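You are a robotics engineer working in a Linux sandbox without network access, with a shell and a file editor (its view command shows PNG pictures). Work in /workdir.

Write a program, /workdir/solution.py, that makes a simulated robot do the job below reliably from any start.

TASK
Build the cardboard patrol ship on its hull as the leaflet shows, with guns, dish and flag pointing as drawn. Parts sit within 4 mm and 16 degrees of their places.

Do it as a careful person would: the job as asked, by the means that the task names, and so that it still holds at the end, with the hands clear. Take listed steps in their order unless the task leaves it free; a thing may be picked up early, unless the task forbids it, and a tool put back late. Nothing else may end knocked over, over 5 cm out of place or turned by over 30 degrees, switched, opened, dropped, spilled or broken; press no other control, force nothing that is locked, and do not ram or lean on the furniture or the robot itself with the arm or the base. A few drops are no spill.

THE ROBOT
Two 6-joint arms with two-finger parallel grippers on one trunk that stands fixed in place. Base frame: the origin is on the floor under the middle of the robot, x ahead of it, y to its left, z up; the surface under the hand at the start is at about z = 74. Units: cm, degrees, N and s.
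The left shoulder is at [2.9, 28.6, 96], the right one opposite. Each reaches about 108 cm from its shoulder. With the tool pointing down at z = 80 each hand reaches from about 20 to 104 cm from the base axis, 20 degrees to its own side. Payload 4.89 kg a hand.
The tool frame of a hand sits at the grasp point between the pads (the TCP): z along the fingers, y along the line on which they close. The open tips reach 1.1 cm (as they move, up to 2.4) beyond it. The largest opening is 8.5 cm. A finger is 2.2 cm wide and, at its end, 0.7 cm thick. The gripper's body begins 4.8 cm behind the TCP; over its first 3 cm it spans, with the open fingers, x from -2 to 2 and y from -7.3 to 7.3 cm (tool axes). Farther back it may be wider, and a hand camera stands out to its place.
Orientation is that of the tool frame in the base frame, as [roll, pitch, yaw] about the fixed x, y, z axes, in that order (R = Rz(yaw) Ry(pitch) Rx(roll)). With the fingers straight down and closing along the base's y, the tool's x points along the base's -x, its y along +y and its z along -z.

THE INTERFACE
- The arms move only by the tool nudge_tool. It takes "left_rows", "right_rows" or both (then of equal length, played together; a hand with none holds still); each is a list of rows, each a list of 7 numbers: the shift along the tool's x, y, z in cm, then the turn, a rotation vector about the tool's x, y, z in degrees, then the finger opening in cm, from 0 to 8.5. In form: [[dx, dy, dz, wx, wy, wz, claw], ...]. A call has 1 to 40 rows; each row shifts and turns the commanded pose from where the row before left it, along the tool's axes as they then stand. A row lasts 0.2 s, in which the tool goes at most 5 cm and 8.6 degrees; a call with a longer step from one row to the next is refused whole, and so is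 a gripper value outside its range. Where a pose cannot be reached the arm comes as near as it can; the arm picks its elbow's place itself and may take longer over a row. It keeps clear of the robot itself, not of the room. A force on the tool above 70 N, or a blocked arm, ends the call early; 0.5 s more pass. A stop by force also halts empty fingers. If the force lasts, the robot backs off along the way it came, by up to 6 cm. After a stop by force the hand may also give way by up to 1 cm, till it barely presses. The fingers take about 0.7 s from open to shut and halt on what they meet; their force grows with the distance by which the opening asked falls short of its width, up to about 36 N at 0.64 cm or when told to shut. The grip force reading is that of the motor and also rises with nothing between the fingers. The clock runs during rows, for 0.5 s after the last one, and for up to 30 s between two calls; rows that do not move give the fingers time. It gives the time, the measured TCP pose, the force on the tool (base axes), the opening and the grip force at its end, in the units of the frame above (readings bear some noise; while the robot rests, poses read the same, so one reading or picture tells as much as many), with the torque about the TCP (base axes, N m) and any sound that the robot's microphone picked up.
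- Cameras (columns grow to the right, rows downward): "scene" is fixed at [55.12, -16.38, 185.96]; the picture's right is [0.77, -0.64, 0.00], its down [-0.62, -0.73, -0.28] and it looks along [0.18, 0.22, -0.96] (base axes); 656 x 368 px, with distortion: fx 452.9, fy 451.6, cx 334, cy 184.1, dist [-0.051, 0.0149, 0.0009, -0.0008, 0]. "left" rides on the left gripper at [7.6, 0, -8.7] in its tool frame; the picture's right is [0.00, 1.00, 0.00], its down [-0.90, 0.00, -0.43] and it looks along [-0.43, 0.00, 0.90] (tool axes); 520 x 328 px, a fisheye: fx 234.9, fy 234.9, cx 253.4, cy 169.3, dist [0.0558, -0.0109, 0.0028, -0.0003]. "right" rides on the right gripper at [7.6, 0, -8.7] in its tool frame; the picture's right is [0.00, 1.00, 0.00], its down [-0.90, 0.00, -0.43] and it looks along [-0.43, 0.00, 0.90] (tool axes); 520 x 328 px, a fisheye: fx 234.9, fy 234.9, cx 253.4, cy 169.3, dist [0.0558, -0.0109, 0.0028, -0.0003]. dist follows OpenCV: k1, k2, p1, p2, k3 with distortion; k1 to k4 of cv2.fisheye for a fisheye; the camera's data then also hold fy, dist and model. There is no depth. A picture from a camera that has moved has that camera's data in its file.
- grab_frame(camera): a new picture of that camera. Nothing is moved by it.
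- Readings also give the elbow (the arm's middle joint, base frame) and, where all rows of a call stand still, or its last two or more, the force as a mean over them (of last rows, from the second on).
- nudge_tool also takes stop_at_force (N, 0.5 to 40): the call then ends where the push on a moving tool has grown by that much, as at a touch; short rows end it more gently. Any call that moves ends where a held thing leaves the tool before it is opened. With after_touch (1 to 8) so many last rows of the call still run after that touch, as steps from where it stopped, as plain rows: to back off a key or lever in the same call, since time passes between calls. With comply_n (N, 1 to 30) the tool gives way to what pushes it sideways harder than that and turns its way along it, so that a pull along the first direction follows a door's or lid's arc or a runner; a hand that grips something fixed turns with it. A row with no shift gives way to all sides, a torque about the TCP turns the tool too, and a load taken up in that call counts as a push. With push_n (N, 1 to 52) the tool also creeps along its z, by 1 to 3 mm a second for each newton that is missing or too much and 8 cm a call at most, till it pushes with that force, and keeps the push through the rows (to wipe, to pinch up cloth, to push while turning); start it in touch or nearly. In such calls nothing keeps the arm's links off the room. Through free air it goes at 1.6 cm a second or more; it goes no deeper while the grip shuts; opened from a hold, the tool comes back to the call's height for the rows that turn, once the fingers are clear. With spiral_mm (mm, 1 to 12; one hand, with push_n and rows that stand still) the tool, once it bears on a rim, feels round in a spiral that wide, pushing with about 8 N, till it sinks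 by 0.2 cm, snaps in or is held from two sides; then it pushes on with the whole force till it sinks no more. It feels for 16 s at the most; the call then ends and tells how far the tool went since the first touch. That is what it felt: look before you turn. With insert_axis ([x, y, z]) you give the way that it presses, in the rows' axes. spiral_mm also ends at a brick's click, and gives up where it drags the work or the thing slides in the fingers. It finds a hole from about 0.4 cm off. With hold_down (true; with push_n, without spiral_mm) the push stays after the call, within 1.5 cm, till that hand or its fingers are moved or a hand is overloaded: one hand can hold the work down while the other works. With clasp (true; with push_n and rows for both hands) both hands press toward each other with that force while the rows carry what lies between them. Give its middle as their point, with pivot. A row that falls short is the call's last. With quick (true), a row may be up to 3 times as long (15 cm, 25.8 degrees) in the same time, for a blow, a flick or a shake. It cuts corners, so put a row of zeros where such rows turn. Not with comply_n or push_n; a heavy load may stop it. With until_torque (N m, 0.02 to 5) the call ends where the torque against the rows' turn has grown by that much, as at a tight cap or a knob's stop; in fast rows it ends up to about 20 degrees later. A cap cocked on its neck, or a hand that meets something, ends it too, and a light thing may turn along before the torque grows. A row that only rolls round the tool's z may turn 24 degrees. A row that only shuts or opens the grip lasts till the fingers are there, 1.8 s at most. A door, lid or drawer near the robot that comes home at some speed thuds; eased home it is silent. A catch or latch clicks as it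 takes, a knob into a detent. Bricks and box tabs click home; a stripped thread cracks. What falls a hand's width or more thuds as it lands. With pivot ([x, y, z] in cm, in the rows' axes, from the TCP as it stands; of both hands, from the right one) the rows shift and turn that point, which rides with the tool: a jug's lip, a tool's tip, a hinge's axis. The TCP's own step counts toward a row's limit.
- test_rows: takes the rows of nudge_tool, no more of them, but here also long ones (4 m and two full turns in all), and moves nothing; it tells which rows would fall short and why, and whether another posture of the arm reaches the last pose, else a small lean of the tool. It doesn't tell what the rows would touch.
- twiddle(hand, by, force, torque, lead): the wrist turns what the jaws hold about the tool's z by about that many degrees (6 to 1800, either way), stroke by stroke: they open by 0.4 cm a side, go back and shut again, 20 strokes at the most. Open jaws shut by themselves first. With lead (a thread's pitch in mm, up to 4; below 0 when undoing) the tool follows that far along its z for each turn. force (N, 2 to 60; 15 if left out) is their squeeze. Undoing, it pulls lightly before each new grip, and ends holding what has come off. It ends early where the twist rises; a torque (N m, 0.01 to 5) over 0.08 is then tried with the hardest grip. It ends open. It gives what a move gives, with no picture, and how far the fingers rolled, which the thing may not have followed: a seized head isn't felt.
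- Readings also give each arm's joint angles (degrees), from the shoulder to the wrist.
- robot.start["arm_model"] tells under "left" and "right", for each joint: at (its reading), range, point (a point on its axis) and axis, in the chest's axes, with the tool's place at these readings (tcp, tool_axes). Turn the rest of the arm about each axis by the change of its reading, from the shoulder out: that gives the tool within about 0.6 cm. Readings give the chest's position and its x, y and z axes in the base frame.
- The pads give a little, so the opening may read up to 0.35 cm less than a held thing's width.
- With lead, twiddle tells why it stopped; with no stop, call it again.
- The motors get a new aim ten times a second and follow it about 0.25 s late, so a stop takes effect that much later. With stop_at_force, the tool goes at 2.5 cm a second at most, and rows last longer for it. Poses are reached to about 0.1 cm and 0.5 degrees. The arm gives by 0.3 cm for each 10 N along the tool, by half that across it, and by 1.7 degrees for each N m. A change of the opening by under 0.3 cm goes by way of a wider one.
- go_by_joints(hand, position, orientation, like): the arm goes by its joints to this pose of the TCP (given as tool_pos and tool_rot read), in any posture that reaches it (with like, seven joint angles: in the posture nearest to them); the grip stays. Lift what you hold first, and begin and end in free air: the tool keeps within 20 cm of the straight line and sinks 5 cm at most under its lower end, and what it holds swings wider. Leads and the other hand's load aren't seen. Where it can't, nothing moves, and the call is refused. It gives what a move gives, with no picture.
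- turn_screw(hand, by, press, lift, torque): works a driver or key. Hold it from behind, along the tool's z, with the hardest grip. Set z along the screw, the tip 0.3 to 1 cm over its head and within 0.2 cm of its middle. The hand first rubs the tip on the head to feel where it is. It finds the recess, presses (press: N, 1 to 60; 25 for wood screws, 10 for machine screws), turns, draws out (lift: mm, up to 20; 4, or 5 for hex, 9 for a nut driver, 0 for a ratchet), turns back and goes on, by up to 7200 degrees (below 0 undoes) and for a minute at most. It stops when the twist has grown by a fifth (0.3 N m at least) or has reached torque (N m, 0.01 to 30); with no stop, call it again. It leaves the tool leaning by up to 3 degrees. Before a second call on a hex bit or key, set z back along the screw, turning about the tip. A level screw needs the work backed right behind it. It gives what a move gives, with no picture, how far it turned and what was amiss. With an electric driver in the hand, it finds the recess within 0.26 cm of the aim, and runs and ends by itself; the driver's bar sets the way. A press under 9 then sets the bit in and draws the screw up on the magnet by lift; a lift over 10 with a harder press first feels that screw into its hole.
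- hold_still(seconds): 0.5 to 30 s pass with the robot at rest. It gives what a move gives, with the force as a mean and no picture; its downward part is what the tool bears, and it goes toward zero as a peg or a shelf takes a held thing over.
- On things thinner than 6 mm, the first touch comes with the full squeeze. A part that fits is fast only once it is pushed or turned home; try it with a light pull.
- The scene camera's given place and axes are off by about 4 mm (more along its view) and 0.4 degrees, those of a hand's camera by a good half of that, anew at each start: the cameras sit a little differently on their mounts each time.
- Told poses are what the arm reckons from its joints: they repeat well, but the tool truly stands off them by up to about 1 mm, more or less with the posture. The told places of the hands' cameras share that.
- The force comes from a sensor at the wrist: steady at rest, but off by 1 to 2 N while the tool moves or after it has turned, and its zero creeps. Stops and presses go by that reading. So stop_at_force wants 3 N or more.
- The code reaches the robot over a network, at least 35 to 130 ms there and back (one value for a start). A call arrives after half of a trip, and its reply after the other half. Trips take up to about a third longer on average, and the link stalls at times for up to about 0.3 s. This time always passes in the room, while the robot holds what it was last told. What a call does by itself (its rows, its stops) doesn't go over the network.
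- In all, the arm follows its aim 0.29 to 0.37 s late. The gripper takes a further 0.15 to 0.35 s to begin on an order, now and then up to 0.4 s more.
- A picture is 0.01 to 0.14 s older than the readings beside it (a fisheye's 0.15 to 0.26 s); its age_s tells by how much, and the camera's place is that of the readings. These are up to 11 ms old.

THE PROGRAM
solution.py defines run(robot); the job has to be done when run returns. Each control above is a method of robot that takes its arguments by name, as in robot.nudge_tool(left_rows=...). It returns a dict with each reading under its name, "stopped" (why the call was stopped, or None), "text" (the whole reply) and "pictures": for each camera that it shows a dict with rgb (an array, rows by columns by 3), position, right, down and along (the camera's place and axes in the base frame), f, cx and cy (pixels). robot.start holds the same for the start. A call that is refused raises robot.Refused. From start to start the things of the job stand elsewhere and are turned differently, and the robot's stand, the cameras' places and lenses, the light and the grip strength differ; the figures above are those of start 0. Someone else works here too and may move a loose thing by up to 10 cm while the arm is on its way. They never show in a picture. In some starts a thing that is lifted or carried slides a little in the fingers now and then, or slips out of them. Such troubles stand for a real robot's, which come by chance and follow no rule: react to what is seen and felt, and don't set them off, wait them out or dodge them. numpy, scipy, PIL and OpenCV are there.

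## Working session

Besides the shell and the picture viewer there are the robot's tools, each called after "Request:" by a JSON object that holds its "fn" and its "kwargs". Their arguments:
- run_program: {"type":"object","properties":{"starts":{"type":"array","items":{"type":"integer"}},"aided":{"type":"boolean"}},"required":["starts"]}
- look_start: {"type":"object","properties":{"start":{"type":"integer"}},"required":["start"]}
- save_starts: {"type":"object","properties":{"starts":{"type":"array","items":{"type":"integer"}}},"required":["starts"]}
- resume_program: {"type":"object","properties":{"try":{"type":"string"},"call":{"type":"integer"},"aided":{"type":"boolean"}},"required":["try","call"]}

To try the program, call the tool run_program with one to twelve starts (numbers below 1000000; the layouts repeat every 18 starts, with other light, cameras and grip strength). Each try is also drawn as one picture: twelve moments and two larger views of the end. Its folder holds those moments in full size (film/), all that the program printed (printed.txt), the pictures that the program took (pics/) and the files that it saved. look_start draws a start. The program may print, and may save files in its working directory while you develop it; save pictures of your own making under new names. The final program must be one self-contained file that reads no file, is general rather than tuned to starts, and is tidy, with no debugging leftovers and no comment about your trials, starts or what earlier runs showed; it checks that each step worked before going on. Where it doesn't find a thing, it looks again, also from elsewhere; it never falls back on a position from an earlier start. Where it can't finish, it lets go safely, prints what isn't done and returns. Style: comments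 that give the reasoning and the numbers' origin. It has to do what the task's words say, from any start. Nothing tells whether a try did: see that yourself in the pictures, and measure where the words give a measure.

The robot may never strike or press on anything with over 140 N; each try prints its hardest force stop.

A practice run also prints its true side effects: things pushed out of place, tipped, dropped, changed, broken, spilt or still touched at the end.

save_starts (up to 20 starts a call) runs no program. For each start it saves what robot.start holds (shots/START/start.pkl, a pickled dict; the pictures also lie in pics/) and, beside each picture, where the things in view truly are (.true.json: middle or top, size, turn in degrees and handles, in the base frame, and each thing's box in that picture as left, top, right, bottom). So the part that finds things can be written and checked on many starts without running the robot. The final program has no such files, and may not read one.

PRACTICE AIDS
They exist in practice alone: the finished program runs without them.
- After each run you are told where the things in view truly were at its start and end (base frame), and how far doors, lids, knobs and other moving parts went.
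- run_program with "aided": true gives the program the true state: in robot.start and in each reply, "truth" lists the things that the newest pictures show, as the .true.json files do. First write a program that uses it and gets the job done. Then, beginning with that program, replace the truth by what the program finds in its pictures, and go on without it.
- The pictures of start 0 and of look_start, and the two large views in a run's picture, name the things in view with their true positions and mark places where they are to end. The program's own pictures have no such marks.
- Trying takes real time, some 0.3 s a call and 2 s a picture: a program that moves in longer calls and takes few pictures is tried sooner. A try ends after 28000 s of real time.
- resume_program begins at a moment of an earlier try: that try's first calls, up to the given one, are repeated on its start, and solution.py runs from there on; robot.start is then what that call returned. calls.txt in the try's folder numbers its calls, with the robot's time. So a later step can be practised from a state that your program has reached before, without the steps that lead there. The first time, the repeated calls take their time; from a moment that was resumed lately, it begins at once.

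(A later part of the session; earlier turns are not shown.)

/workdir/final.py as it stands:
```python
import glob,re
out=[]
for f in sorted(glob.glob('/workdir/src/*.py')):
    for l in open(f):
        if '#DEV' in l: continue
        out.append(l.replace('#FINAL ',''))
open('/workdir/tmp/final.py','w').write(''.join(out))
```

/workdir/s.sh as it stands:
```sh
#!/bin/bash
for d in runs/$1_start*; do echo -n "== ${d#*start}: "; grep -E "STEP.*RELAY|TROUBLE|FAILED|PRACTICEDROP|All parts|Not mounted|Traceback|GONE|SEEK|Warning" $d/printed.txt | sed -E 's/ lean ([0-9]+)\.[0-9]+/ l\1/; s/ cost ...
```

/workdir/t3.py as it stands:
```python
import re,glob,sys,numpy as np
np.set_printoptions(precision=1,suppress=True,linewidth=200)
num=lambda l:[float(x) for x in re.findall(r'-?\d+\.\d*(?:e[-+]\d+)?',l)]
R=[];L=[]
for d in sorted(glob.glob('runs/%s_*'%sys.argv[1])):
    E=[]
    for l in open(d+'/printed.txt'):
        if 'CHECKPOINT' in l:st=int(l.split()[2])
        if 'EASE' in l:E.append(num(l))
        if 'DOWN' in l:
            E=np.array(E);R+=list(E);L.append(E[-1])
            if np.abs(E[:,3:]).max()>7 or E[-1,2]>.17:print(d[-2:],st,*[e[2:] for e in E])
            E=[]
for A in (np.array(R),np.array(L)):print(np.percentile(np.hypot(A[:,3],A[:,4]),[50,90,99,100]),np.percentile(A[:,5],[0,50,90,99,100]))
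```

Request:
{"fn": "run_program", "kwargs": {"starts": [56,60,61,62,64,65]}}

```text
start 56: the program ran to its end; ended at 1151 s after 559 calls; force stops 0; side effects: none; picture: runs/024_start56/film.png
truly, at the start (base frame, cm): model hull middle [63.4, 13.6, 77.6], turned -1.0 degrees; deckhouse middle [60.6, 31.6, 75.8], turned 91.0 degrees; bridge middle [59.1, 1.9, 75.9], turned 4.0 degrees; mast tower middle [73.1, -11.7, 77.1], turned 2.0 degrees; mast platform middle [76.1, 1.6, 75.0], turned 70.0 degrees; mast middle [82.1, -23.5, 76.1], turned 129.0 degrees; radar dish middle [67.7, -12.4, 75.6], turned -46.0 degrees; red flag middle [55.1, -22.7, 76.2], turned 101.0 degrees; radome middle [65.7, -31.0, 75.1], turned 97.0 degrees; gun platform middle [74.2, 24.7, 75.6], turned -160.0 degrees; main gun middle [87.0, 25.2, 74.9], turned 54.0 degrees; anchor locker middle [57.4, -34.7, 74.7], turned 122.0 degrees; tube cradle middle [90.3, 14.6, 74.7], turned -72.0 degrees; tube bundle middle [66.8, 0.1, 74.7], turned -89.0 degrees; tube bundle middle [82.1, -12.7, 74.7], turned 24.0 degrees; hangar middle [91.0, 0.6, 75.8], turned -85.0 degrees
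truly, at the end (base frame, cm): model hull middle [63.4, 13.6, 77.6], turned -1.0 degrees; deckhouse middle [60.2, 13.6, 81.8], turned -1.0 degrees; bridge middle [62.2, 13.6, 84.3], turned -1.0 degrees; mast tower middle [63.9, 13.5, 88.1], turned -1.0 degrees; mast platform middle [63.0, 13.6, 90.0], turned -1.0 degrees; mast middle [63.9, 13.5, 92.1], turned 179.0 degrees; radar dish middle [61.4, 13.6, 91.6], turned -1.0 degrees; red flag middle [64.4, 13.5, 95.4], turned 0.0 degrees; radome middle [60.7, 13.6, 86.1], turned 111.0 degrees; gun platform middle [51.4, 13.8, 81.6], turned 179.0 degrees; main gun middle [49.2, 13.9, 83.1], turned -1.0 degrees; anchor locker middle [46.8, 13.8, 80.7], turned 179.0 degrees; tube cradle middle [69.4, 13.5, 80.7], turned -1.0 degrees; tube bundle middle [67.9, 13.5, 81.7], turned -1.0 degrees; tube bundle middle [70.9, 13.5, 81.7], turned -1.0 degrees; hangar middle [75.4, 13.4, 81.8], turned -1.0 degrees

start 60: the program ran to its end; ended at 994 s after 525 calls; force stops 0; side effects: none; picture: runs/024_start60/film.png
truly, at the start (base frame, cm): model hull middle [62.4, 17.4, 77.6], turned -89.0 degrees; deckhouse middle [74.0, 38.6, 75.8], turned -94.0 degrees; bridge middle [78.1, 22.6, 75.9], turned 117.0 degrees; mast tower middle [61.7, 44.1, 77.1], turned -119.0 degrees; mast platform middle [71.9, 4.7, 75.0], turned 74.0 degrees; mast middle [82.8, -5.1, 76.1], turned 9.0 degrees; radar dish middle [84.9, -10.9, 75.6], turned -116.0 degrees; red flag middle [72.6, -17.6, 76.2], turned -25.0 degrees; radome middle [52.7, 8.4, 75.1], turned 65.0 degrees; gun platform middle [52.6, 37.4, 75.6], turned -141.0 degrees; main gun middle [48.9, 44.9, 74.9], turned -150.0 degrees; anchor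 locker middle [79.3, 5.8, 74.7], turned -64.0 degrees; tube cradle middle [88.2, 43.8, 74.7], turned -31.0 degrees; tube bundle middle [82.6, 32.2, 74.7], turned 19.0 degrees; tube bundle middle [89.9, -17.2, 74.7], turned -83.0 degrees; hangar middle [78.5, 13.6, 75.8], turned -81.0 degrees
truly, at the end (base frame, cm): model hull middle [62.4, 17.4, 77.6], turned -89.0 degrees; deckhouse middle [62.4, 20.6, 81.8], turned -90.0 degrees; bridge middle [62.4, 18.5, 84.3], turned -90.0 degrees; mast tower middle [62.4, 16.8, 88.1], turned 180.0 degrees; mast platform middle [62.5, 17.7, 90.0], turned -90.0 degrees; mast middle [62.4, 16.8, 92.1], turned -1.0 degrees; radar dish middle [62.5, 19.3, 91.6], turned -90.0 degrees; red flag middle [62.4, 16.3, 95.4], turned -90.0 degrees; radome middle [62.4, 20.0, 86.1], turned 106.0 degrees; gun platform middle [62.3, 29.4, 81.6], turned -89.0 degrees; main gun middle [62.3, 31.6, 83.1], turned -89.0 degrees; anchor locker middle [62.1, 34.0, 80.7], turned 1.0 degrees; tube cradle middle [62.4, 11.5, 80.7], turned -90.0 degrees; tube bundle middle [62.4, 12.9, 81.7], turned 91.0 degrees; tube bundle middle [62.4, 10.0, 81.7], turned -90.0 degrees; hangar middle [62.5, 5.4, 81.8], turned -89.0 degrees

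start 61: the program ran to its end; ended at 919 s after 499 calls; force stops 0; side effects: none; picture: runs/024_start61/film.png
truly, at the start (base frame, cm): model hull middle [72.9, -2.9, 77.6], turned -90.0 degrees; deckhouse middle [87.1, 13.6, 75.8], turned 167.0 degrees; bridge middle [56.7, 9.5, 75.9], turned 66.0 degrees; mast tower middle [81.8, 31.0, 77.1], turned 90.0 degrees; mast platform middle [83.4, -9.2, 75.0], turned -99.0 degrees; mast middle [63.8, -28.2, 76.1], turned 17.0 degrees; radar dish middle [61.3, -4.7, 75.6], turned -43.0 degrees; red flag middle [101.3, -34.3, 76.2], turned 151.0 degrees; radome middle [71.9, -31.6, 75.1], turned 89.0 degrees; gun platform middle [74.1, 25.8, 75.6], turned -53.0 degrees; main gun middle [58.6, 1.2, 74.9], turned -165.0 degrees; anchor locker middle [75.8, -35.8, 74.7], turned 56.0 degrees; tube cradle middle [85.5, 2.0, 74.7], turned 124.0 degrees; tube bundle middle [89.0, 29.4, 74.7], turned -112.0 degrees; tube bundle middle [82.4, -20.9, 74.7], turned 17.0 degrees; hangar middle [92.1, -7.7, 75.8], turned -92.0 degrees
truly, at the end (base frame, cm): model hull middle [72.9, -2.9, 77.6], turned -90.0 degrees; deckhouse middle [73.0, 0.2, 81.8], turned -90.0 degrees; bridge middle [73.0, -1.8, 84.3], turned -90.0 degrees; mast tower middle [73.1, -3.5, 88.1], turned 89.0 degrees; mast platform middle [73.1, -2.6, 90.0], turned -91.0 degrees; mast middle [73.1, -3.5, 92.1], turned -1.0 degrees; radar dish middle [73.1, -1.0, 91.6], turned -90.0 degrees; red flag middle [73.1, -4.0, 95.4], turned -91.0 degrees; radome middle [73.1, -0.3, 86.1], turned 108.0 degrees; gun platform middle [72.9, 9.1, 81.6], turned -90.0 degrees; main gun middle [72.9, 11.3, 83.1], turned -89.0 degrees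; anchor locker middle [72.9, 13.7, 80.7], turned 90.0 degrees; tube cradle middle [73.0, -8.9, 80.7], turned 90.0 degrees; tube bundle middle [73.0, -10.4, 81.7], turned -89.0 degrees; tube bundle middle [73.0, -7.5, 81.7], turned 90.0 degrees; hangar middle [72.9, -15.0, 81.8], turned -90.0 degrees

start 62: the program ran to its end; ended at 1209 s after 581 calls; force stops 0; side effects: none; picture: runs/024_start62/film.png
truly, at the start (base frame, cm): model hull middle [73.4, 11.0, 77.6], turned -90.0 degrees; deckhouse middle [89.1, 43.4, 75.8], turned 58.0 degrees; bridge middle [88.7, 19.2, 75.9], turned -76.0 degrees; mast tower middle [93.7, 8.9, 77.1], turned 131.0 degrees; mast platform middle [87.8, 8.4, 75.0], turned 103.0 degrees; mast middle [96.1, -0.4, 76.1], turned -152.0 degrees; radar dish middle [82.3, -7.9, 75.6], turned 24.0 degrees; red flag middle [59.1, 18.6, 76.2], turned 33.0 degrees; radome middle [62.4, -8.3, 75.1], turned 154.0 degrees; gun platform middle [61.5, 31.9, 75.6], turned 150.0 degrees; main gun middle [72.5, 48.2, 74.9], turned -29.0 degrees; anchor locker middle [56.9, -10.2, 74.7], turned -27.0 degrees; tube cradle middle [84.3, 30.0, 74.7], turned 179.0 degrees; tube bundle middle [95.6, 18.6, 74.7], turned 26.0 degrees; tube bundle middle [77.7, 38.6, 74.7], turned -17.0 degrees; hangar middle [73.4, -15.6, 75.8], turned 24.0 degrees
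truly, at the end (base frame, cm): model hull middle [73.4, 11.0, 77.6], turned -90.0 degrees; deckhouse middle [73.4, 14.1, 81.8], turned -89.0 degrees; bridge middle [73.4, 12.1, 84.3], turned -90.0 degrees; mast tower middle [73.4, 10.4, 88.1], turned 90.0 degrees; mast platform middle [73.4, 11.3, 90.0], turned -90.0 degrees; mast middle [73.5, 10.4, 92.1], turned -90.0 degrees; radar dish middle [73.4, 12.9, 91.6], turned -90.0 degrees; red flag middle [73.5, 9.9, 95.4], turned -90.0 degrees; radome middle [73.3, 13.5, 86.1], turned 164.0 degrees; gun platform middle [73.3, 23.0, 81.6], turned 90.0 degrees; main gun middle [73.3, 25.2, 83.1], turned -90.0 degrees; anchor locker middle [73.3, 27.5, 80.7], turned 0.0 degrees; tube cradle middle [73.4, 4.9, 80.7], turned 90.0 degrees; tube bundle middle [73.4, 6.5, 81.7], turned 90.0 degrees; tube bundle middle [73.4, 3.4, 81.7], turned -90.0 degrees; hangar middle [73.5, -1.1, 81.8], turned -90.0 degrees

start 64: the program ran to its end; ended at 1164 s after 585 calls; force stops 0; side effects: none; picture: runs/024_start64/film.png
truly, at the start (base frame, cm): model hull middle [72.6, 4.4, 77.6], turned -89.0 degrees; deckhouse middle [84.1, 33.8, 75.8], turned -80.0 degrees; bridge middle [85.9, 16.8, 75.9], turned -15.0 degrees; mast tower middle [61.3, 7.2, 77.1], turned 171.0 degrees; mast platform middle [84.0, 0.8, 75.0], turned -65.0 degrees; mast middle [61.2, -0.4, 76.1], turned -123.0 degrees; radar dish middle [82.8, -5.5, 75.6], turned 79.0 degrees; red flag middle [92.2, -12.6, 76.2], turned -76.0 degrees; radome middle [60.8, -8.6, 75.1], turned 28.0 degrees; gun platform middle [68.6, 32.9, 75.6], turned -85.0 degrees; main gun middle [52.7, 22.3, 74.9], turned -16.0 degrees; anchor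 locker middle [52.4, -11.6, 74.7], turned 43.0 degrees; tube cradle middle [94.4, 19.9, 74.7], turned -92.0 degrees; tube bundle middle [95.2, 30.4, 74.7], turned 149.0 degrees; tube bundle middle [92.0, 7.6, 74.7], turned -29.0 degrees; hangar middle [93.3, 0.5, 75.8], turned -66.0 degrees
truly, at the end (base frame, cm): model hull middle [72.6, 4.4, 77.6], turned -89.0 degrees; deckhouse middle [72.6, 7.5, 81.8], turned -89.0 degrees; bridge middle [72.6, 5.5, 84.3], turned -89.0 degrees; mast tower middle [72.7, 3.8, 88.1], turned -178.0 degrees; mast platform middle [72.7, 4.7, 90.0], turned -88.0 degrees; mast middle [72.7, 3.8, 92.1], turned -89.0 degrees; radar dish middle [72.6, 6.3, 91.6], turned -87.0 degrees; red flag middle [72.7, 3.3, 95.4], turned -89.0 degrees; radome middle [72.6, 6.9, 86.1], turned 49.0 degrees; gun platform middle [72.4, 16.4, 81.6], turned -89.0 degrees; main gun middle [72.4, 18.6, 83.1], turned -89.0 degrees; anchor locker middle [72.3, 21.0, 80.7], turned 91.0 degrees; tube cradle middle [72.7, -1.6, 80.7], turned -89.0 degrees; tube bundle middle [72.7, -3.2, 81.7], turned 90.0 degrees; tube bundle middle [72.7, -0.1, 81.7], turned -89.0 degrees; hangar middle [72.8, -7.7, 81.8], turned -89.0 degrees

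start 65: the program ran to its end; ended at 928 s after 500 calls; force stops 0; side effects: none; picture: runs/024_start65/film.png
truly, at the start (base frame, cm): model hull middle [73.5, -2.0, 77.6], turned -90.0 degrees; deckhouse middle [53.3, 30.0, 75.8], turned 63.0 degrees; bridge middle [80.3, 29.5, 75.9], turned 117.0 degrees; mast tower middle [93.8, 0.6, 77.1], turned 142.0 degrees; mast platform middle [84.7, 7.3, 75.0], turned 164.0 degrees; mast middle [84.9, -20.6, 76.1], turned 143.0 degrees; radar dish middle [63.6, 2.5, 75.6], turned 80.0 degrees; red flag middle [83.1, -28.4, 76.2], turned 82.0 degrees; radome middle [104.5, -32.4, 75.1], turned -131.0 degrees; gun platform middle [64.8, 30.3, 75.6], turned 89.0 degrees; main gun middle [58.9, -8.0, 74.9], turned 31.0 degrees; anchor locker middle [84.3, -13.9, 74.7], turned 76.0 degrees; tube cradle middle [95.4, 31.3, 74.7], turned -114.0 degrees; tube bundle middle [87.6, -0.5, 74.7], turned -84.0 degrees; tube bundle middle [96.0, -25.0, 74.7], turned -27.0 degrees; hangar middle [92.9, -7.2, 75.8], turned -86.0 degrees
truly, at the end (base frame, cm): model hull middle [73.5, -2.0, 77.6], turned -90.0 degrees; deckhouse middle [73.5, 1.2, 81.8], turned -90.0 degrees; bridge middle [73.4, -0.9, 84.3], turned -91.0 degrees; mast tower middle [73.4, -2.5, 88.1], turned 89.0 degrees; mast platform middle [73.4, -1.6, 90.0], turned -91.0 degrees; mast middle [73.4, -2.5, 92.1], turned 180.0 degrees; radar dish middle [73.5, 0.0, 91.6], turned -91.0 degrees; red flag middle [73.4, -3.0, 95.4], turned -90.0 degrees; radome middle [73.4, 0.6, 86.1], turned -68.0 degrees; gun platform middle [73.5, 10.0, 81.6], turned 90.0 degrees; main gun middle [73.5, 12.2, 83.1], turned -90.0 degrees;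 anchor locker middle [73.5, 14.6, 80.7], turned 90.0 degrees; tube cradle middle [73.5, -8.0, 80.7], turned -89.0 degrees; tube bundle middle [73.5, -6.4, 81.7], turned -90.0 degrees; tube bundle middle [73.6, -9.5, 81.7], turned -90.0 degrees; hangar middle [73.5, -14.0, 81.8], turned -90.0 degrees
```

```bash
cd /workdir && ./s.sh 024 | head -80; python t3.py 024 | tail -30
```

```text
== 56:  69 MOVED; 81 SEEK anchor locker 0.75; 154 tube cradle left l0 w 5.40 0>0 ;OK;
== 60:  130 MOVED; 142 SEEK tube cradle 0.81;OK;
== 61: OK;
== 62:  92 MOVED; 104 SEEK gun platform 0.75; 245 TROUBLE it has slid in the fingers;OK;
== 64:  422 SLIP; 435 SEEK radar dish 0.72; 448 radar dish right l0 w 2.62 89>89 ; 473 radar dish left l40 w 2.62 89>0 ;OK;
== 65: OK;
[0.4 0.9 1.9 2.6] [-0.8  0.3  3.6  4.8  5.2]
[0.5 1.  1.8 2. ] [2.  3.8 4.7 5.2 5.2]
```

```bash
cd /workdir && python final.py && awk 'length>100' tmp/final.py; wc tmp/final.py; grep -n "log(\|DEV\|open(\|pickle\|truth\|imwrite" tmp/final.py; diff tmp/final.py final_v1.py
```

```text
  2207  13818 109298 tmp/final.py
585:# log(r / g) and log(b / g) of the paints, in a picture balanced on the mat.
697:    logs = np.log(np.maximum(colours, 0) + 6)
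765:        colour = np.log(np.maximum(view.sample(view.project(grid)), 0) + 5)
767:        # the picture, the wood: log(b / r) is 0.7 higher on the mat, log(b / g) 0.36.
945:        colours = [np.dstack([tint(rgb) - view.hand.cast, 0.3 * np.log(np.abs(rgb).mean(2) + 20)])
2043c2043
<         """Lower the part the rest of the way. Tells whether it met its seat, at about T.
---
>         """Lower the part the rest of the way to the tool pose T. Tells whether it got there.
2045,2047c2045,2046
<         Steps of 0.35 cm keep the push under 12 N, the last ones of 0.12 cm under 6 N. After
<         each the hand gives way to the peg: the arm bends by 0.015 cm for each newton from the
<         side. A push is needed, since the mast platform tips until the mast is pressed onto it.
---
>         Steps of 0.35 cm keep the push under 12 N, and after each the hand gives way to the peg:
>         the arm bends by 0.015 cm for each newton from the side.
2049,2055c2048,2051
<         for _ in range(12):
<             push, over = hand.force - hand.tare, hand.tool[2, 3] - T[2, 3]
<             if over < -0.3 or (over < 0.2 and push[2] > 2):
<                 break
<             T = shifted(T, np.clip(0.015 * push, -0.1, 0.1) * [1, 1, 0])
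<             aimed = hand.aim[2, 3] - T[2, 3]
<             goal = shifted(T, max(over - 0.35, min(aimed - 0.12, 0.05)) * UP)
---
>         for _ in range(8):
>             T = shifted(T, np.clip(0.015 * (hand.force - hand.tare), -0.1, 0.1) * [1, 1, 0])
>             height = max(hand.tool[2, 3] - T[2, 3] - 0.35, 0.05)
>             goal = shifted(T, height * UP)
2057c2053,2055
<         return abs(over) < 0.3
---
>             if height < 0.1 and hand.tool[2, 3] - T[2, 3] < 0.25:
>                 return True
>         return False
```

```bash
cd /workdir && cp tmp/final.py solution.py && python -m py_compile solution.py && cp solution.py final_v2.py && rm -rf src_v5 && cp -r src src_v5 && sed -n 1,560p solution.py
```

```text
"""Builds the cardboard patrol ship on its hull.

Both hand cameras survey the table, and models of the kit's parts are fitted to the edges in
their pictures. In the leaflet's order each part is then looked at again, gripped, brought
over its pegs, felt onto them and checked in its place. A part that has been moved or has
fallen is looked for anew and, if need be, set down and gripped again until it stands upright.

Lengths are in cm, angles in degrees, forces in N.
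"""
import functools
import itertools
import math
from collections import Counter, namedtuple

import cv2
import numpy as np
from scipy.spatial import ConvexHull
from scipy.spatial.transform import Rotation

# ---------------------------------------------------------------------------
# Poses, as 4x4 matrices
# ---------------------------------------------------------------------------


def pose(xyz=(0, 0, 0), yaw=0.0, pitch=0.0, roll=0.0):
    T = twist([*xyz, 0, 0, math.radians(yaw)])
    if pitch or roll:
        T = T @ twist([0, 0, 0, 0, math.radians(pitch), 0])
        T = T @ twist([0, 0, 0, math.radians(roll), 0, 0])
    return T


def inverse(T):
    out = np.eye(4)
    out[:3, :3] = T[:3, :3].T
    out[:3, 3] = -T[:3, :3].T @ T[:3, 3]
    return out


def apply(T, points):
    return np.asarray(points, float) @ T[:3, :3].T + T[:3, 3]


def shifted(T, by):
    out = T.copy()
    out[:3, 3] += by
    return out


def twist(v):
    """The pose for a shift (cm) and a rotation vector (radians)."""
    T = np.eye(4)
    T[:3, :3] = cv2.Rodrigues(np.array(v[3:], float))[0]
    T[:3, 3] = v[:3]
    return T


def untwist(T):
    return np.r_[T[:3, 3], Rotation.from_matrix(T[:3, :3]).as_rotvec()]


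def apart(A, B):
    """The distance (cm) and the angle (degrees) between two poses."""
    step = untwist(inverse(A) @ B)
    return np.linalg.norm(step[:3]), math.degrees(np.linalg.norm(step[3:]))


def yaw_of(T):
    return math.degrees(math.atan2(T[1, 0], T[0, 0]))


def tilt_of(T):
    return math.degrees(math.acos(np.clip(T[2, 2], -1, 1)))


def wrap(angle, period=360.0):
    return (angle + period / 2) % period - period / 2


def unit(v):
    v = np.asarray(v, float)
    return v / (np.linalg.norm(v, axis=-1, keepdims=True) + 1e-12)


# ---------------------------------------------------------------------------
# Shapes: unions of convex solids
# ---------------------------------------------------------------------------


class Shape:
    """Convex solids, each given as (corner points, paint, is it rounded)."""

    def __init__(self, solids):
        self.solids = solids
        corners, planes, edges, first, paint = [], [], [], [], []
        for points, colour, rounded in solids:
            hull = ConvexHull(points)
            # The hull comes in triangles: those in one plane are one face.
            same = np.abs(hull.equations[:, None] - hull.equations).max(2) < 1e-5
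            leaders, face = np.unique(same.argmax(1), return_inverse=True)
            for a, neighbours in enumerate(hull.neighbors):
                for b in neighbours:
                    if face[a] < face[b]:
                        i, j = np.intersect1d(hull.simplices[a], hull.simplices[b])
                        bend = hull.equations[a, :3] @ hull.equations[b, :3]
                        # The facets of a rounded solid show no line between them.
                        crease = bend < (0.3 if rounded else 0.8)
                        edges.append([len(corners) + i, len(corners) + j,
                                      len(planes) + face[a], len(planes) + face[b], crease])
            first.append(len(planes))
            corners.extend(points)
            planes.extend(hull.equations[leaders])
            paint.extend([colour] * len(leaders))
        self.corners = np.array(corners, float)
        self.planes = np.array(planes)
        self.edges = np.array(edges, int)
        self.first = np.array(first)
        self.paint = np.array(paint)
        self.solid = np.searchsorted(self.first, np.arange(len(planes)), "right") - 1
        self.middle = (self.corners.min(0) + self.corners.max(0)) / 2
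        self.radius = np.linalg.norm(self.corners - self.middle, axis=1).max()

    def rim(self):
        """Points along all edges, closer together than a fingertip is thick."""
        spacing = max(0.4, self.radius / 50)
        return np.vstack([np.linspace(a, b, int(np.linalg.norm(a - b) / spacing) + 2)
                          for a, b in self.corners[self.edges[:, :2]]])

    def cast(self, eye, rays):
        """Distance along each unit ray to the shape (inf: a miss), and the face hit."""
        dist, face = np.full(len(rays), np.inf), np.full(len(rays), -1)
        to = self.middle - eye
        within = np.flatnonzero(to @ to - (rays @ to) ** 2 < self.radius ** 2)
        batch = 200000 // len(self.planes)      # keeps the arrays near a megabyte
        for near in (within[k:k + batch] for k in range(0, len(within), batch)):
            slope = (rays[near] @ self.planes[:, :3].T).astype(np.float32) + 1e-12
            t = -(self.planes[:, :3] @ eye + self.planes[:, 3]).astype(np.float32) / slope
            entry = np.where(slope < 0, t, -np.inf)
            t_in = np.maximum.reduceat(entry, self.first, axis=1)
            t_out = np.minimum.reduceat(np.where(slope > 0, t, np.inf), self.first, axis=1)
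            t_in[(t_in >= t_out) | (t_in < 0)] = np.inf
            dist[near] = t_in.min(1)
            hit = np.where(self.solid == t_in.argmin(1)[:, None], entry, -np.inf).argmax(1)
            face[near] = np.where(np.isfinite(dist[near]), hit, -1)
        return dist, face

    def distance(self, points):
        """A lower bound of each point's distance from the shape; negative inside."""
        side = points @ self.planes[:, :3].T + self.planes[:, 3]
        return np.maximum.reduceat(side, self.first, axis=1).min(1)

    def outline(self, eye, spacing):
        """Points on the edges that show from eye, and the edges' directions there."""
        front = self.planes[:, :3] @ eye + self.planes[:, 3] > 0
        a, b = front[self.edges[:, 2]], front[self.edges[:, 3]]
        edges = self.edges[(a != b) | (a & b & (self.edges[:, 4] > 0))]
        span = self.corners[edges[:, 1]] - self.corners[edges[:, 0]]
        length = np.linalg.norm(span, axis=1)
        ends = np.cumsum(length)
        run = np.arange(spacing / 2, ends[-1], spacing)
        which = np.searchsorted(ends, run)
        share = 1 - (ends[which] - run) / length[which]
        points = self.corners[edges[which, 0]] + share[:, None] * span[which]
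        along = unit(span[which])
        # An edge shows if nothing lies before it and its two sides look different.
        depth = np.linalg.norm(points - eye, axis=1)
        across = np.cross(along, (points - eye) / depth[:, None])
        aside = 0.012 * unit(across)
        dist, face = self.cast(eye, unit(np.vstack([points + aside, points - aside]) - eye))
        (d1, d2), (f1, f2) = np.minimum(dist, 1e4).reshape(2, -1), face.reshape(2, -1)
        alike = ((self.planes[f1, :3] * self.planes[f2, :3]).sum(1) > 0.9) & (
            self.paint[f1] == self.paint[f2]) & (np.abs(d1 - d2) < 0.3)
        keep = (np.abs(np.minimum(d1, d2) - depth) < 0.2) & ~alike
        keep &= self.distance(points) > -0.004
        keep &= np.linalg.norm(across, axis=1) > 0.25
        return points[keep], along[keep]


def ring(x0, x1, half, z, y=0.0):
    return [(x, y + s * half, z) for x in (x0, x1) for s in (-1, 1)]


def box(x0, x1, y0, y1, z0, z1, paint):
    return [(x, y, z) for x in (x0, x1) for y in (y0, y1) for z in (z0, z1)], paint, False


def circle(radius, z, sides, x=0.0, y=0.0):
    turn = (np.arange(sides) + 0.5) * 2 * np.pi / sides
    return [(x + radius * math.cos(a), y + radius * math.sin(a), z) for a in turn]


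def rod(start, end, radius, paint, sides=10):
    """A cylinder whose axis lies in a plane of constant y."""
    axis = unit(np.subtract(end, start))
    frame = np.array([np.cross([0, 1, 0], axis), [0, 1, 0], axis])
    rim = np.array(circle(radius, 0, sides)) @ frame
    return list(rim + start) + list(rim + end), paint, True


class Thing:
    """A shape at a pose."""

    def __init__(self, name, shape, T):
        self.name, self.shape, self.T = name, shape, T
        self.examined = False       # whether it has been seen closely from all sides

    @property
    def middle(self):
        return apply(self.T, self.shape.middle)

    def cast(self, eye, rays):
        return self.shape.cast(apply(inverse(self.T), eye), rays @ self.T[:3, :3])

    def distance(self, points):
        return self.shape.distance(apply(inverse(self.T), points))

    @property
    def corners(self):
        return apply(self.T, self.shape.corners)

    @property
    def rim(self):
        return apply(self.T, self.shape.rim)

    @property
    def top(self):
        return self.corners[:, 2].max()

    @property
    def height(self):
        return np.ptp(self.corners[:, 2])

    def at(self, T):
        return Thing(self.name, self.shape, T)

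    def gap(self, others, enough):
        """The free distance to the nearest of others, told only up to enough."""
        if not others:
            return enough
        rough = self.distance([other.middle for other in others])
        for other, distance in zip(others, rough):
            if distance - other.shape.radius < enough > 0:
                corners = other.distance(self.corners).min()
                # No edge of a part or of the hand is long enough to dip 6 cm under its ends.
                if corners < enough + 6:
                    enough = min(enough, corners, self.distance(other.rim).min())
        return enough


# ---------------------------------------------------------------------------
# The kit. All sizes were measured in close pictures of the parts. Each part's
# origin lies in its underside; as mounted, x points aft and z up.
# ---------------------------------------------------------------------------

DECK = 6.0          # the deck's height over the table
DECK_OUTLINE = [(-21.5, 0.01), (-16, 2.4), (-9, 3.8), (15, 3.8), (21.5, 3.4)]


def square_peg(x, y, z, height):
    return (ring(x - 0.25, x + 0.25, 0.25, z, y)
            + ring(x - 0.25, x + 0.25, 0.25, z + height - 0.3, y)
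            + ring(x - 0.08, x + 0.08, 0.08, z + height, y)), "peg", False


def round_peg(x, y, z, height):
    return (circle(0.255, z, 8, x, y) + circle(0.255, z + height - 0.3, 8, x, y)
            + circle(0.08, z + height, 8, x, y)), "peg", True


def hole(x=0.0, y=0.0, depth=0.3):
    """A peg's hole, as a dark patch in the underside."""
    return box(x - 0.27, x + 0.27, y - 0.27, y + 0.27, -0.01, depth, "dark")


def slab(half_outline, z0, z1, paint):
    return [(x, s * y, z) for x, y in half_outline for s in (-1, 1) for z in (z0, z1)], paint, False


SHAPES = {name: Shape(solids) for name, solids in {
    "hull": [
        slab(DECK_OUTLINE, 5.97, DECK, "deck"),
        (ring(-15, 20.5, 2.0, 5.6) + ring(-9, 15, 3.4, 5.6) + ring(-13, 19, 0.8, 2.5),
         "hidden", True),
        box(-15, 15, -5.5, 5.5, 0, 1.35, "card"),
        square_peg(-16.6, 0, DECK, 1.0), square_peg(-12, 0, DECK, 1.3),
        round_peg(-7, 0, DECK, 1.3), round_peg(0.8, 0, DECK, 1.3), square_peg(6, 0, DECK, 1.0),
        round_peg(12, 1.6, DECK, 1.3), round_peg(12, -1.6, DECK, 1.3),
        round_peg(15.8, 0, DECK, 0.8), round_peg(19.8, 0, DECK, 0.8)],
    "anchor locker": [box(-0.9, 0.9, -0.9, 0.9, 0, 1.5, "grey"), hole()],
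    "gun platform": [
        (ring(-1.9, 1.9, 1.5, 0) + ring(-1.5, 1.5, 1.3, 2.2), "white", False),
        square_peg(0, 0, 2.2, 1.0), hole()],
    "deckhouse": [
        (ring(-5.3, 5.3, 2.9, 0) + ring(-4.7, 5.3, 2.9, 2.4), "white", False),
        round_peg(0.2, 0, 2.4, 1.3), round_peg(3.8, 0, 2.4, 1.3), hole(-3.9), hole(3.9),
        square_peg(-3.6, 1.7, 2.4, 1.0), square_peg(-3.6, -1.7, 2.4, 1.0),
        *[box(x - 0.4, x + 0.4, -2.91, 2.91, 1.1, 1.58, "dark")
          for x in -1.42 + 1.1 * np.arange(6)]],
    "tube cradle": [
        box(-2.7, 2.7, -2.9, 2.9, 0, 1.0, "grey"), box(-0.75, 0.75, -2.55, 2.55, 1.0, 1.5, "grey"),
        *[box(2.25 * s, 2.7 * s, -2.55, 2.55, 1.0, 1.5, "grey") for s in (-1, 1)],
        *[box(-2.7, 2.7, 2.55 * s, 2.9 * s, 1.0, 1.5, "grey") for s in (-1, 1)], hole()],
    "tube bundle": [
        ([(x + u, y, z + v) for u, v, _ in circle(0.35, 0, 12) for y in (-2.5, 2.5)
          for x in (-0.34, 0.34) for z in (0.34, 1.06)], "blue", True)],
    "helideck": [
        box(-3.5, 3.5, -2.9, 2.9, 0, 1.2, "grey"), box(-0.6, 0.6, -0.2, 0.2, 1.0, 1.21, "white"),
        *[box(0.6 * s, 1.0 * s, -1.3, 1.3, 1.0, 1.21, "white") for s in (-1, 1)],
        hole(-2), hole(2)],
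    "hangar": [
        (ring(-2, 2, 2.9, 0) + ring(-1, 2, 2.9, 2.6), "white", False),
        square_peg(0.6, 1.7, 2.6, 1.0), square_peg(0.6, -1.7, 2.6, 1.0),
        box(1.8, 2.01, -1.1, 1.1, 0.35, 1.95, "dark"), hole(0, -1.6), hole(0, 1.6)],
    "bridge": [
        slab([(-3.1, 1.15), (-2.2, 2.3), (3.1, 2.3)], 0, 2.6, "green"),
        round_peg(-1.5, 0, 2.6, 1.0), square_peg(1.7, 0, 2.6, 1.3), hole(-1.8), hole(1.8),
        *[box(x - 0.38, x + 0.38, -2.31, 2.31, 1.55, 2.17, "dark")
          for x in -1.65 + 1.065 * np.arange(5)]],
    "small gun": [
        box(-0.7, 0.7, -0.7, 0.7, 0, 1.5, "card"),
        rod((-0.6, 0, 1.02), (-3.0, 0, 1.12), 0.14, "blue"), hole()],
    "main gun": [
        (circle(1.35, 0, 8) + circle(1.35, 1.2, 8) + circle(0.7, 1.9, 8), "card", False),
        rod((-1, 0, 1.0), (-5.63, 0, 1.71), 0.2, "blue"), hole()],
    "radome": [
        (circle(0.9, 0, 16) + [p for a in (0, 0.35, 0.7, 1.05, 1.35)
                               for p in circle(0.9 * math.cos(a), 1.2 + math.sin(a), 16)],
         "white", True), hole()],
    "mast tower": [
        (ring(-1.2, 1.2, 1.2, 0) + ring(-0.9, 0.9, 0.9, 4.0), "green", False),
        square_peg(0, 0, 4.0, 2.2), hole()],
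    "mast platform": [
        box(-2.5, 2.5, -1.5, 1.5, 0, 1.0, "green"), square_peg(-1.5, 0, 1.0, 1.0),
        hole(0.9, 0, 1.01)],
    "radar dish": [
        box(-0.65, 0.65, -0.7, 0.7, 0, 2.6, "grey"),
        rod((-0.83, 0, 1.9), (-0.64, 0, 1.9), 1.31, "white", 20), hole()],
    "mast": [box(-0.7, 0.7, -0.7, 0.7, 0, 3.2, "yellow"), square_peg(0, 0, 3.2, 1.0), hole()],
    "red flag": [
        box(-0.65, 0.65, -0.65, 0.65, 0, 1.5, "white"),
        rod((0, 0, 1.5), (0, 0, 4.38), 0.09, "peg", 8),
        box(0.08, 1.7, -0.03, 0.03, 3.1, 4.3, "red"), hole()],
}.items()}

# The turn about its upright after which a part is the same again.
PERIOD = dict.fromkeys(SHAPES, 360) | {
    "anchor locker": 90, "mast tower": 90, "mast": 90, "radome": 90,
    "gun platform": 180, "tube cradle": 180, "tube bundle": 180, "helideck": 180}

# The leaflet's steps 2 to 12, in their order: the part, what it goes on, where in the
# frame of that, and how deep its peg or slot is. Only the hangar's guns point aft.
Step = namedtuple("Step", "name parent seat depth")
LEAFLET = [
    Step("anchor locker", "hull", pose([-16.6, 0, DECK]), 1.0),
    Step("gun platform", "hull", pose([-12, 0, DECK]), 1.3),
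    Step("deckhouse", "hull", pose([-3.1, 0, DECK]), 1.3),
    Step("tube cradle", "hull", pose([6, 0, DECK]), 1.0),
    Step("tube bundle", "tube cradle", pose([-1.5, 0, 1.0]), 0.5),
    Step("tube bundle", "tube cradle", pose([1.5, 0, 1.0]), 0.5),
    Step("helideck", "hull", pose([17.8, 0, DECK]), 0.8),
    Step("hangar", "hull", pose([12, 0, DECK]), 1.3),
    Step("bridge", "deckhouse", pose([2, 0, 2.4]), 1.3),
    Step("small gun", "deckhouse", pose([-3.6, 1.7, 2.4]), 1.0),
    Step("small gun", "deckhouse", pose([-3.6, -1.7, 2.4]), 1.0),
    Step("small gun", "hangar", pose([0.6, 1.7, 2.6], 180), 1.0),
    Step("small gun", "hangar", pose([0.6, -1.7, 2.6], 180), 1.0),
    Step("radome", "bridge", pose([-1.5, 0, 2.6]), 1.0),
    Step("main gun", "gun platform", pose([0, 0, 2.2]), 1.0),
    Step("mast tower", "bridge", pose([1.7, 0, 2.6]), 1.3),
    Step("mast platform", "mast tower", pose([-0.9, 0, 4.0]), 2.2),
    Step("radar dish", "mast platform", pose([-1.5, 0, 1.0]), 1.0),
    Step("mast", "mast platform", pose([0.9, 0, 1.0]), 1.2),
    Step("red flag", "mast", pose([0, 0, 3.2]), 1.0),
]

# Pairs of faces that the pads can pinch: the line of closing, the width, and points
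# 0.2 cm apart that cover the faces, laid in the plane midway between them.
Pinch = namedtuple("Pinch", "axis width face")


def pinches(x0, x1, half, z0, z1, axes, turns=(0,)):
    low, high = np.array([x0, -half, z0]), np.array([x1, half, z1])
    found = []
    for k, turn in itertools.product(map("xyz".index, axes), turns):
        ticks = [np.linspace(a + 0.1, b - 0.1, round((b - a) / 0.2)) for a, b in zip(low, high)]
        ticks[k] = [(low[k] + high[k]) / 2]
        face = apply(pose(yaw=turn), list(itertools.product(*ticks)))
        found.append(Pinch(pose(yaw=turn)[:3, k], high[k] - low[k], face))
    return found


PINCHES = {
    "anchor locker": pinches(-0.9, 0.9, 0.9, 0, 1.5, "xyz"),
    "gun platform": (pinches(-1.7, 1.7, 1.47, 0, 2.2, "yz")
                     + pinches(-1.85, 1.85, 0.6, 0, 1.0, "x")),
    "deckhouse": pinches(-4.9, 5.3, 2.9, 0, 2.4, "yz"),
    "tube cradle": pinches(-2.7, 2.7, 2.9, 0, 1.5, "xyz"),
    "tube bundle": pinches(-0.7, 0.7, 2.5, 0, 1.4, "xyz"),
    "helideck": pinches(-3.5, 3.5, 2.9, 0, 1.2, "xyz"),
    "hangar": pinches(-1.6, 2, 2.9, 0, 2.6, "y") + pinches(-1, 2, 2.9, 0, 2.6, "z"),
    "bridge": pinches(-2.2, 3.1, 2.3, 0, 2.6, "yz") + pinches(-3.1, 3.1, 1.15, 0, 2.6, "x"),
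    "small gun": pinches(-0.7, 0.7, 0.7, 0, 1.5, "xyz"),
    "main gun": (pinches(-0.6, 0.6, 1.25, 0, 1.2, "y", (0, 45, -45))
                 + pinches(-0.6, 0.6, 0.6, 0, 1.9, "z")),
    "radome": pinches(-0.5, 0.5, 0.9, 0, 1.4, "y", np.arange(0, 180, 22.5)),
    "mast tower": pinches(-1.17, 1.17, 1.17, 0, 4.0, "xy"),
    "mast platform": pinches(-2.5, 2.5, 1.5, 0, 1.0, "xyz"),
    "radar dish": (pinches(-0.65, 0.65, 0.7, 0, 2.6, "y") + pinches(-0.83, 0.65, 0.7, 0.6, 2.6, "x")
                   + pinches(-1.13, -0.33, 1.31, 1.5, 2.3, "y")),       # by the disc's rim
    "mast": pinches(-0.7, 0.7, 0.7, 0, 3.2, "xy"),
    "red flag": pinches(-0.65, 0.65, 0.65, 0, 1.5, "xy"),
}


@functools.cache
def centre_of(name):
    """A part's centre of mass."""
    corners = SHAPES[name].corners
    ticks = corners.min(0) + np.outer(np.arange(0.5, 24) / 24, np.ptp(corners, axis=0))
    points = np.array(list(itertools.product(*ticks.T)))
    return points[SHAPES[name].distance(points) < 0].mean(0)


def tipping(up):
    """The least turn that brings the given direction to the top."""
    return twist([0, 0, 0, *Rotation.align_vectors([0, 0, 1], up)[0].as_rotvec()])


@functools.cache
def rests(name, margin=0.0):
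    """The poses in which a part can lie on the plane z = 0, the upright one first. It must
    not fall over when it is rocked by margin degrees."""
    planes = ConvexHull(SHAPES[name].corners).equations
    downs, heights = planes[:, :3], -planes @ np.r_[centre_of(name), 1]
    found = [np.eye(4)]
    # Rolled over, a bundle is the same again: it can only differ by standing on end.
    for k in np.flatnonzero((np.abs(downs[:, 1]) > 0.9) | (name != "tube bundle")):
        T = tipping(-downs[k])
        plumb_lines = np.array(circle(math.radians(margin), -1, 12)) @ T[:3, :3]
        pierced = downs[(plumb_lines @ downs.T / heights).argmax(1)]
        if min(pierced @ downs[k]) > 0.998 and max(-R[2, :3] @ downs[k] for R in found) < 0.9:
            found.append(shifted(T, [0, 0, heights[k]] - apply(T, centre_of(name))))
    return found


def nearest_rest(part):
    return max(rests(part.name), key=lambda rest: rest[2, :3] @ part.T[2, :3])


def lookalikes(part):
    """The part turned about the middle of its body in the 24 ways that a die can be."""
    middle = pose(PINCHES[part.name][0].face.mean(0))
    return [part.at(part.T @ middle @ twist([0, 0, 0, *turn]) @ inverse(middle))
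            for turn in Rotation.create_group("O").as_rotvec()]


def misplacement(part, seat):
    """How far the part is from its seat, in cm and degrees."""
    period = 5 if part.name == "radome" else PERIOD[part.name]
    return min((apart(part.T, seat @ pose(yaw=turn)) for turn in range(0, 360, period)),
               key=lambda offset: offset[1])


# ---------------------------------------------------------------------------
# The hand, in its tool frame: the robot's description, and one hand seen by the other
# ---------------------------------------------------------------------------

PAD = 1.1           # half a finger's width


def tip_reach(opening):
    """How far the tips stand beyond the TCP: they swing on 5.75 cm links, from 1.1 to 2.4."""
    return math.sqrt(5.75 ** 2 - (opening / 2 - 0.57) ** 2) - 3.3


def finger_solids(opening):
    tip, solids = tip_reach(opening), []
    # Sections of a finger: half its width, then (outward from its pad, back from its tip).
    sections = [(PAD, [(0, 0), (0.75, 0), (1.35, 0.6), (1.35, 3.8), (0, 3.8)]),
                (1.4, [(0.3, 3.7), (1.4, 3.6), (3.1, 4.7), (3.1, 5.6), (0.3, 5.0)])]
    for side in (-1, 1):
        for half, section in sections:
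            solids.append([(x, side * (opening / 2 + out), tip - back)
                           for out, back in section for x in (-half, half)])
        links = [(opening / 2 + 0.2, tip - 4.4), (opening / 2 + 3.1, tip - 5.0),
                 (6.6 + opening / 12, -6.8 - opening / 10), (0.7, -8.0), (3.5, -9.0)]
        solids.append([(x, side * y, z) for y, z in links for x in (-2, 2)])
    solids.append(ring(-2, 2, 1.5, -4.8) + ring(-2, 2, 4.2, -8.5) + ring(-2, 2, 3.8, -10.5))
    return [np.array(solid) for solid in solids]


@functools.cache
def finger_cover(opening):
    """What the fingers hide in a picture, with 0.1 cm to spare for their blurred rims."""
    return Shape([(solid + 0.1 * np.sign(solid - solid.mean(0)), "dark", False)
                  for solid in finger_solids(opening)])


@functools.cache
def hand_bulk(opening):
    """The fingers, the round body up to the wrist, the camera, and the plug across from it."""
    return Shape([*[(s, "dark", False) for s in finger_solids(opening)],
                  (circle(4.1, -10, 8) + circle(5.0, -29, 8), "dark", True),
                  box(3.5, 10.5, -2.8, 2.8, -13, -7.8, "dark"),
                  box(-6, -3, -2.2, 2.2, -12.5, -8, "dark")])


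# ---------------------------------------------------------------------------
# Pictures
# ---------------------------------------------------------------------------


def camera_pose(picture):
    axes = np.array([picture["right"], picture["down"], picture["along"]], float).T
    return twist([*picture["position"], *Rotation.from_matrix(axes).as_rotvec()])


class View:
    """A hand camera's picture, with the hand as it stood."""

    def __init__(self, picture, hand):
        self.hand, self.told = hand, hand.tool @ hand.mount
        self.covers = [Thing("fingers", finger_cover(round(hand.opening, 1)), hand.tool)]
        self.focal = np.array([picture["f"], picture.get("fy", picture["f"])], float)
        self.centre = np.array([picture["cx"], picture["cy"]], float)
        self.lens = np.r_[np.array(picture["dist"], float)[3::-1], 1.0]
        self.rgb = cv2.GaussianBlur(np.asarray(picture["rgb"], np.float32), (0, 0), 0.6)

    @property
    def camera(self):
        return self.told @ twist(self.hand.mount_error)

    @property
    def eye(self):
        return self.camera[:3, 3]

    def project(self, points):
        q = apply(inverse(self.camera), points)
        r = np.hypot(q[..., 0], q[..., 1]) + 1e-12
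        angle = np.minimum(np.arctan2(r, q[..., 2]), 1.6)
        scale = angle * np.polyval(self.lens, angle * angle) / r
        return q[..., :2] * scale[..., None] * self.focal + self.centre

    def rays(self, pixels):
        flat = (np.asarray(pixels, float) - self.centre) / self.focal
        r = np.linalg.norm(flat, axis=-1, keepdims=True) + 1e-12
        angle = r
        for _ in range(6):
            angle = r / np.polyval(self.lens, angle * angle)
        local = np.concatenate([flat * np.sin(angle) / r, np.cos(angle)], -1)
        return local @ self.camera[:3, :3].T

    def inside(self, pixels):
        """Within the frame and within the lens's circle, which ends near 1.1 rad."""
        rows, columns = self.rgb.shape[:2]
        u, v = pixels[..., 0], pixels[..., 1]
        lit = np.hypot(u - self.centre[0], v - self.centre[1]) < 1.06 * self.focal[0]
        return lit & (u > 3) & (u < columns - 4) & (v > 3) & (v < rows - 4)
```

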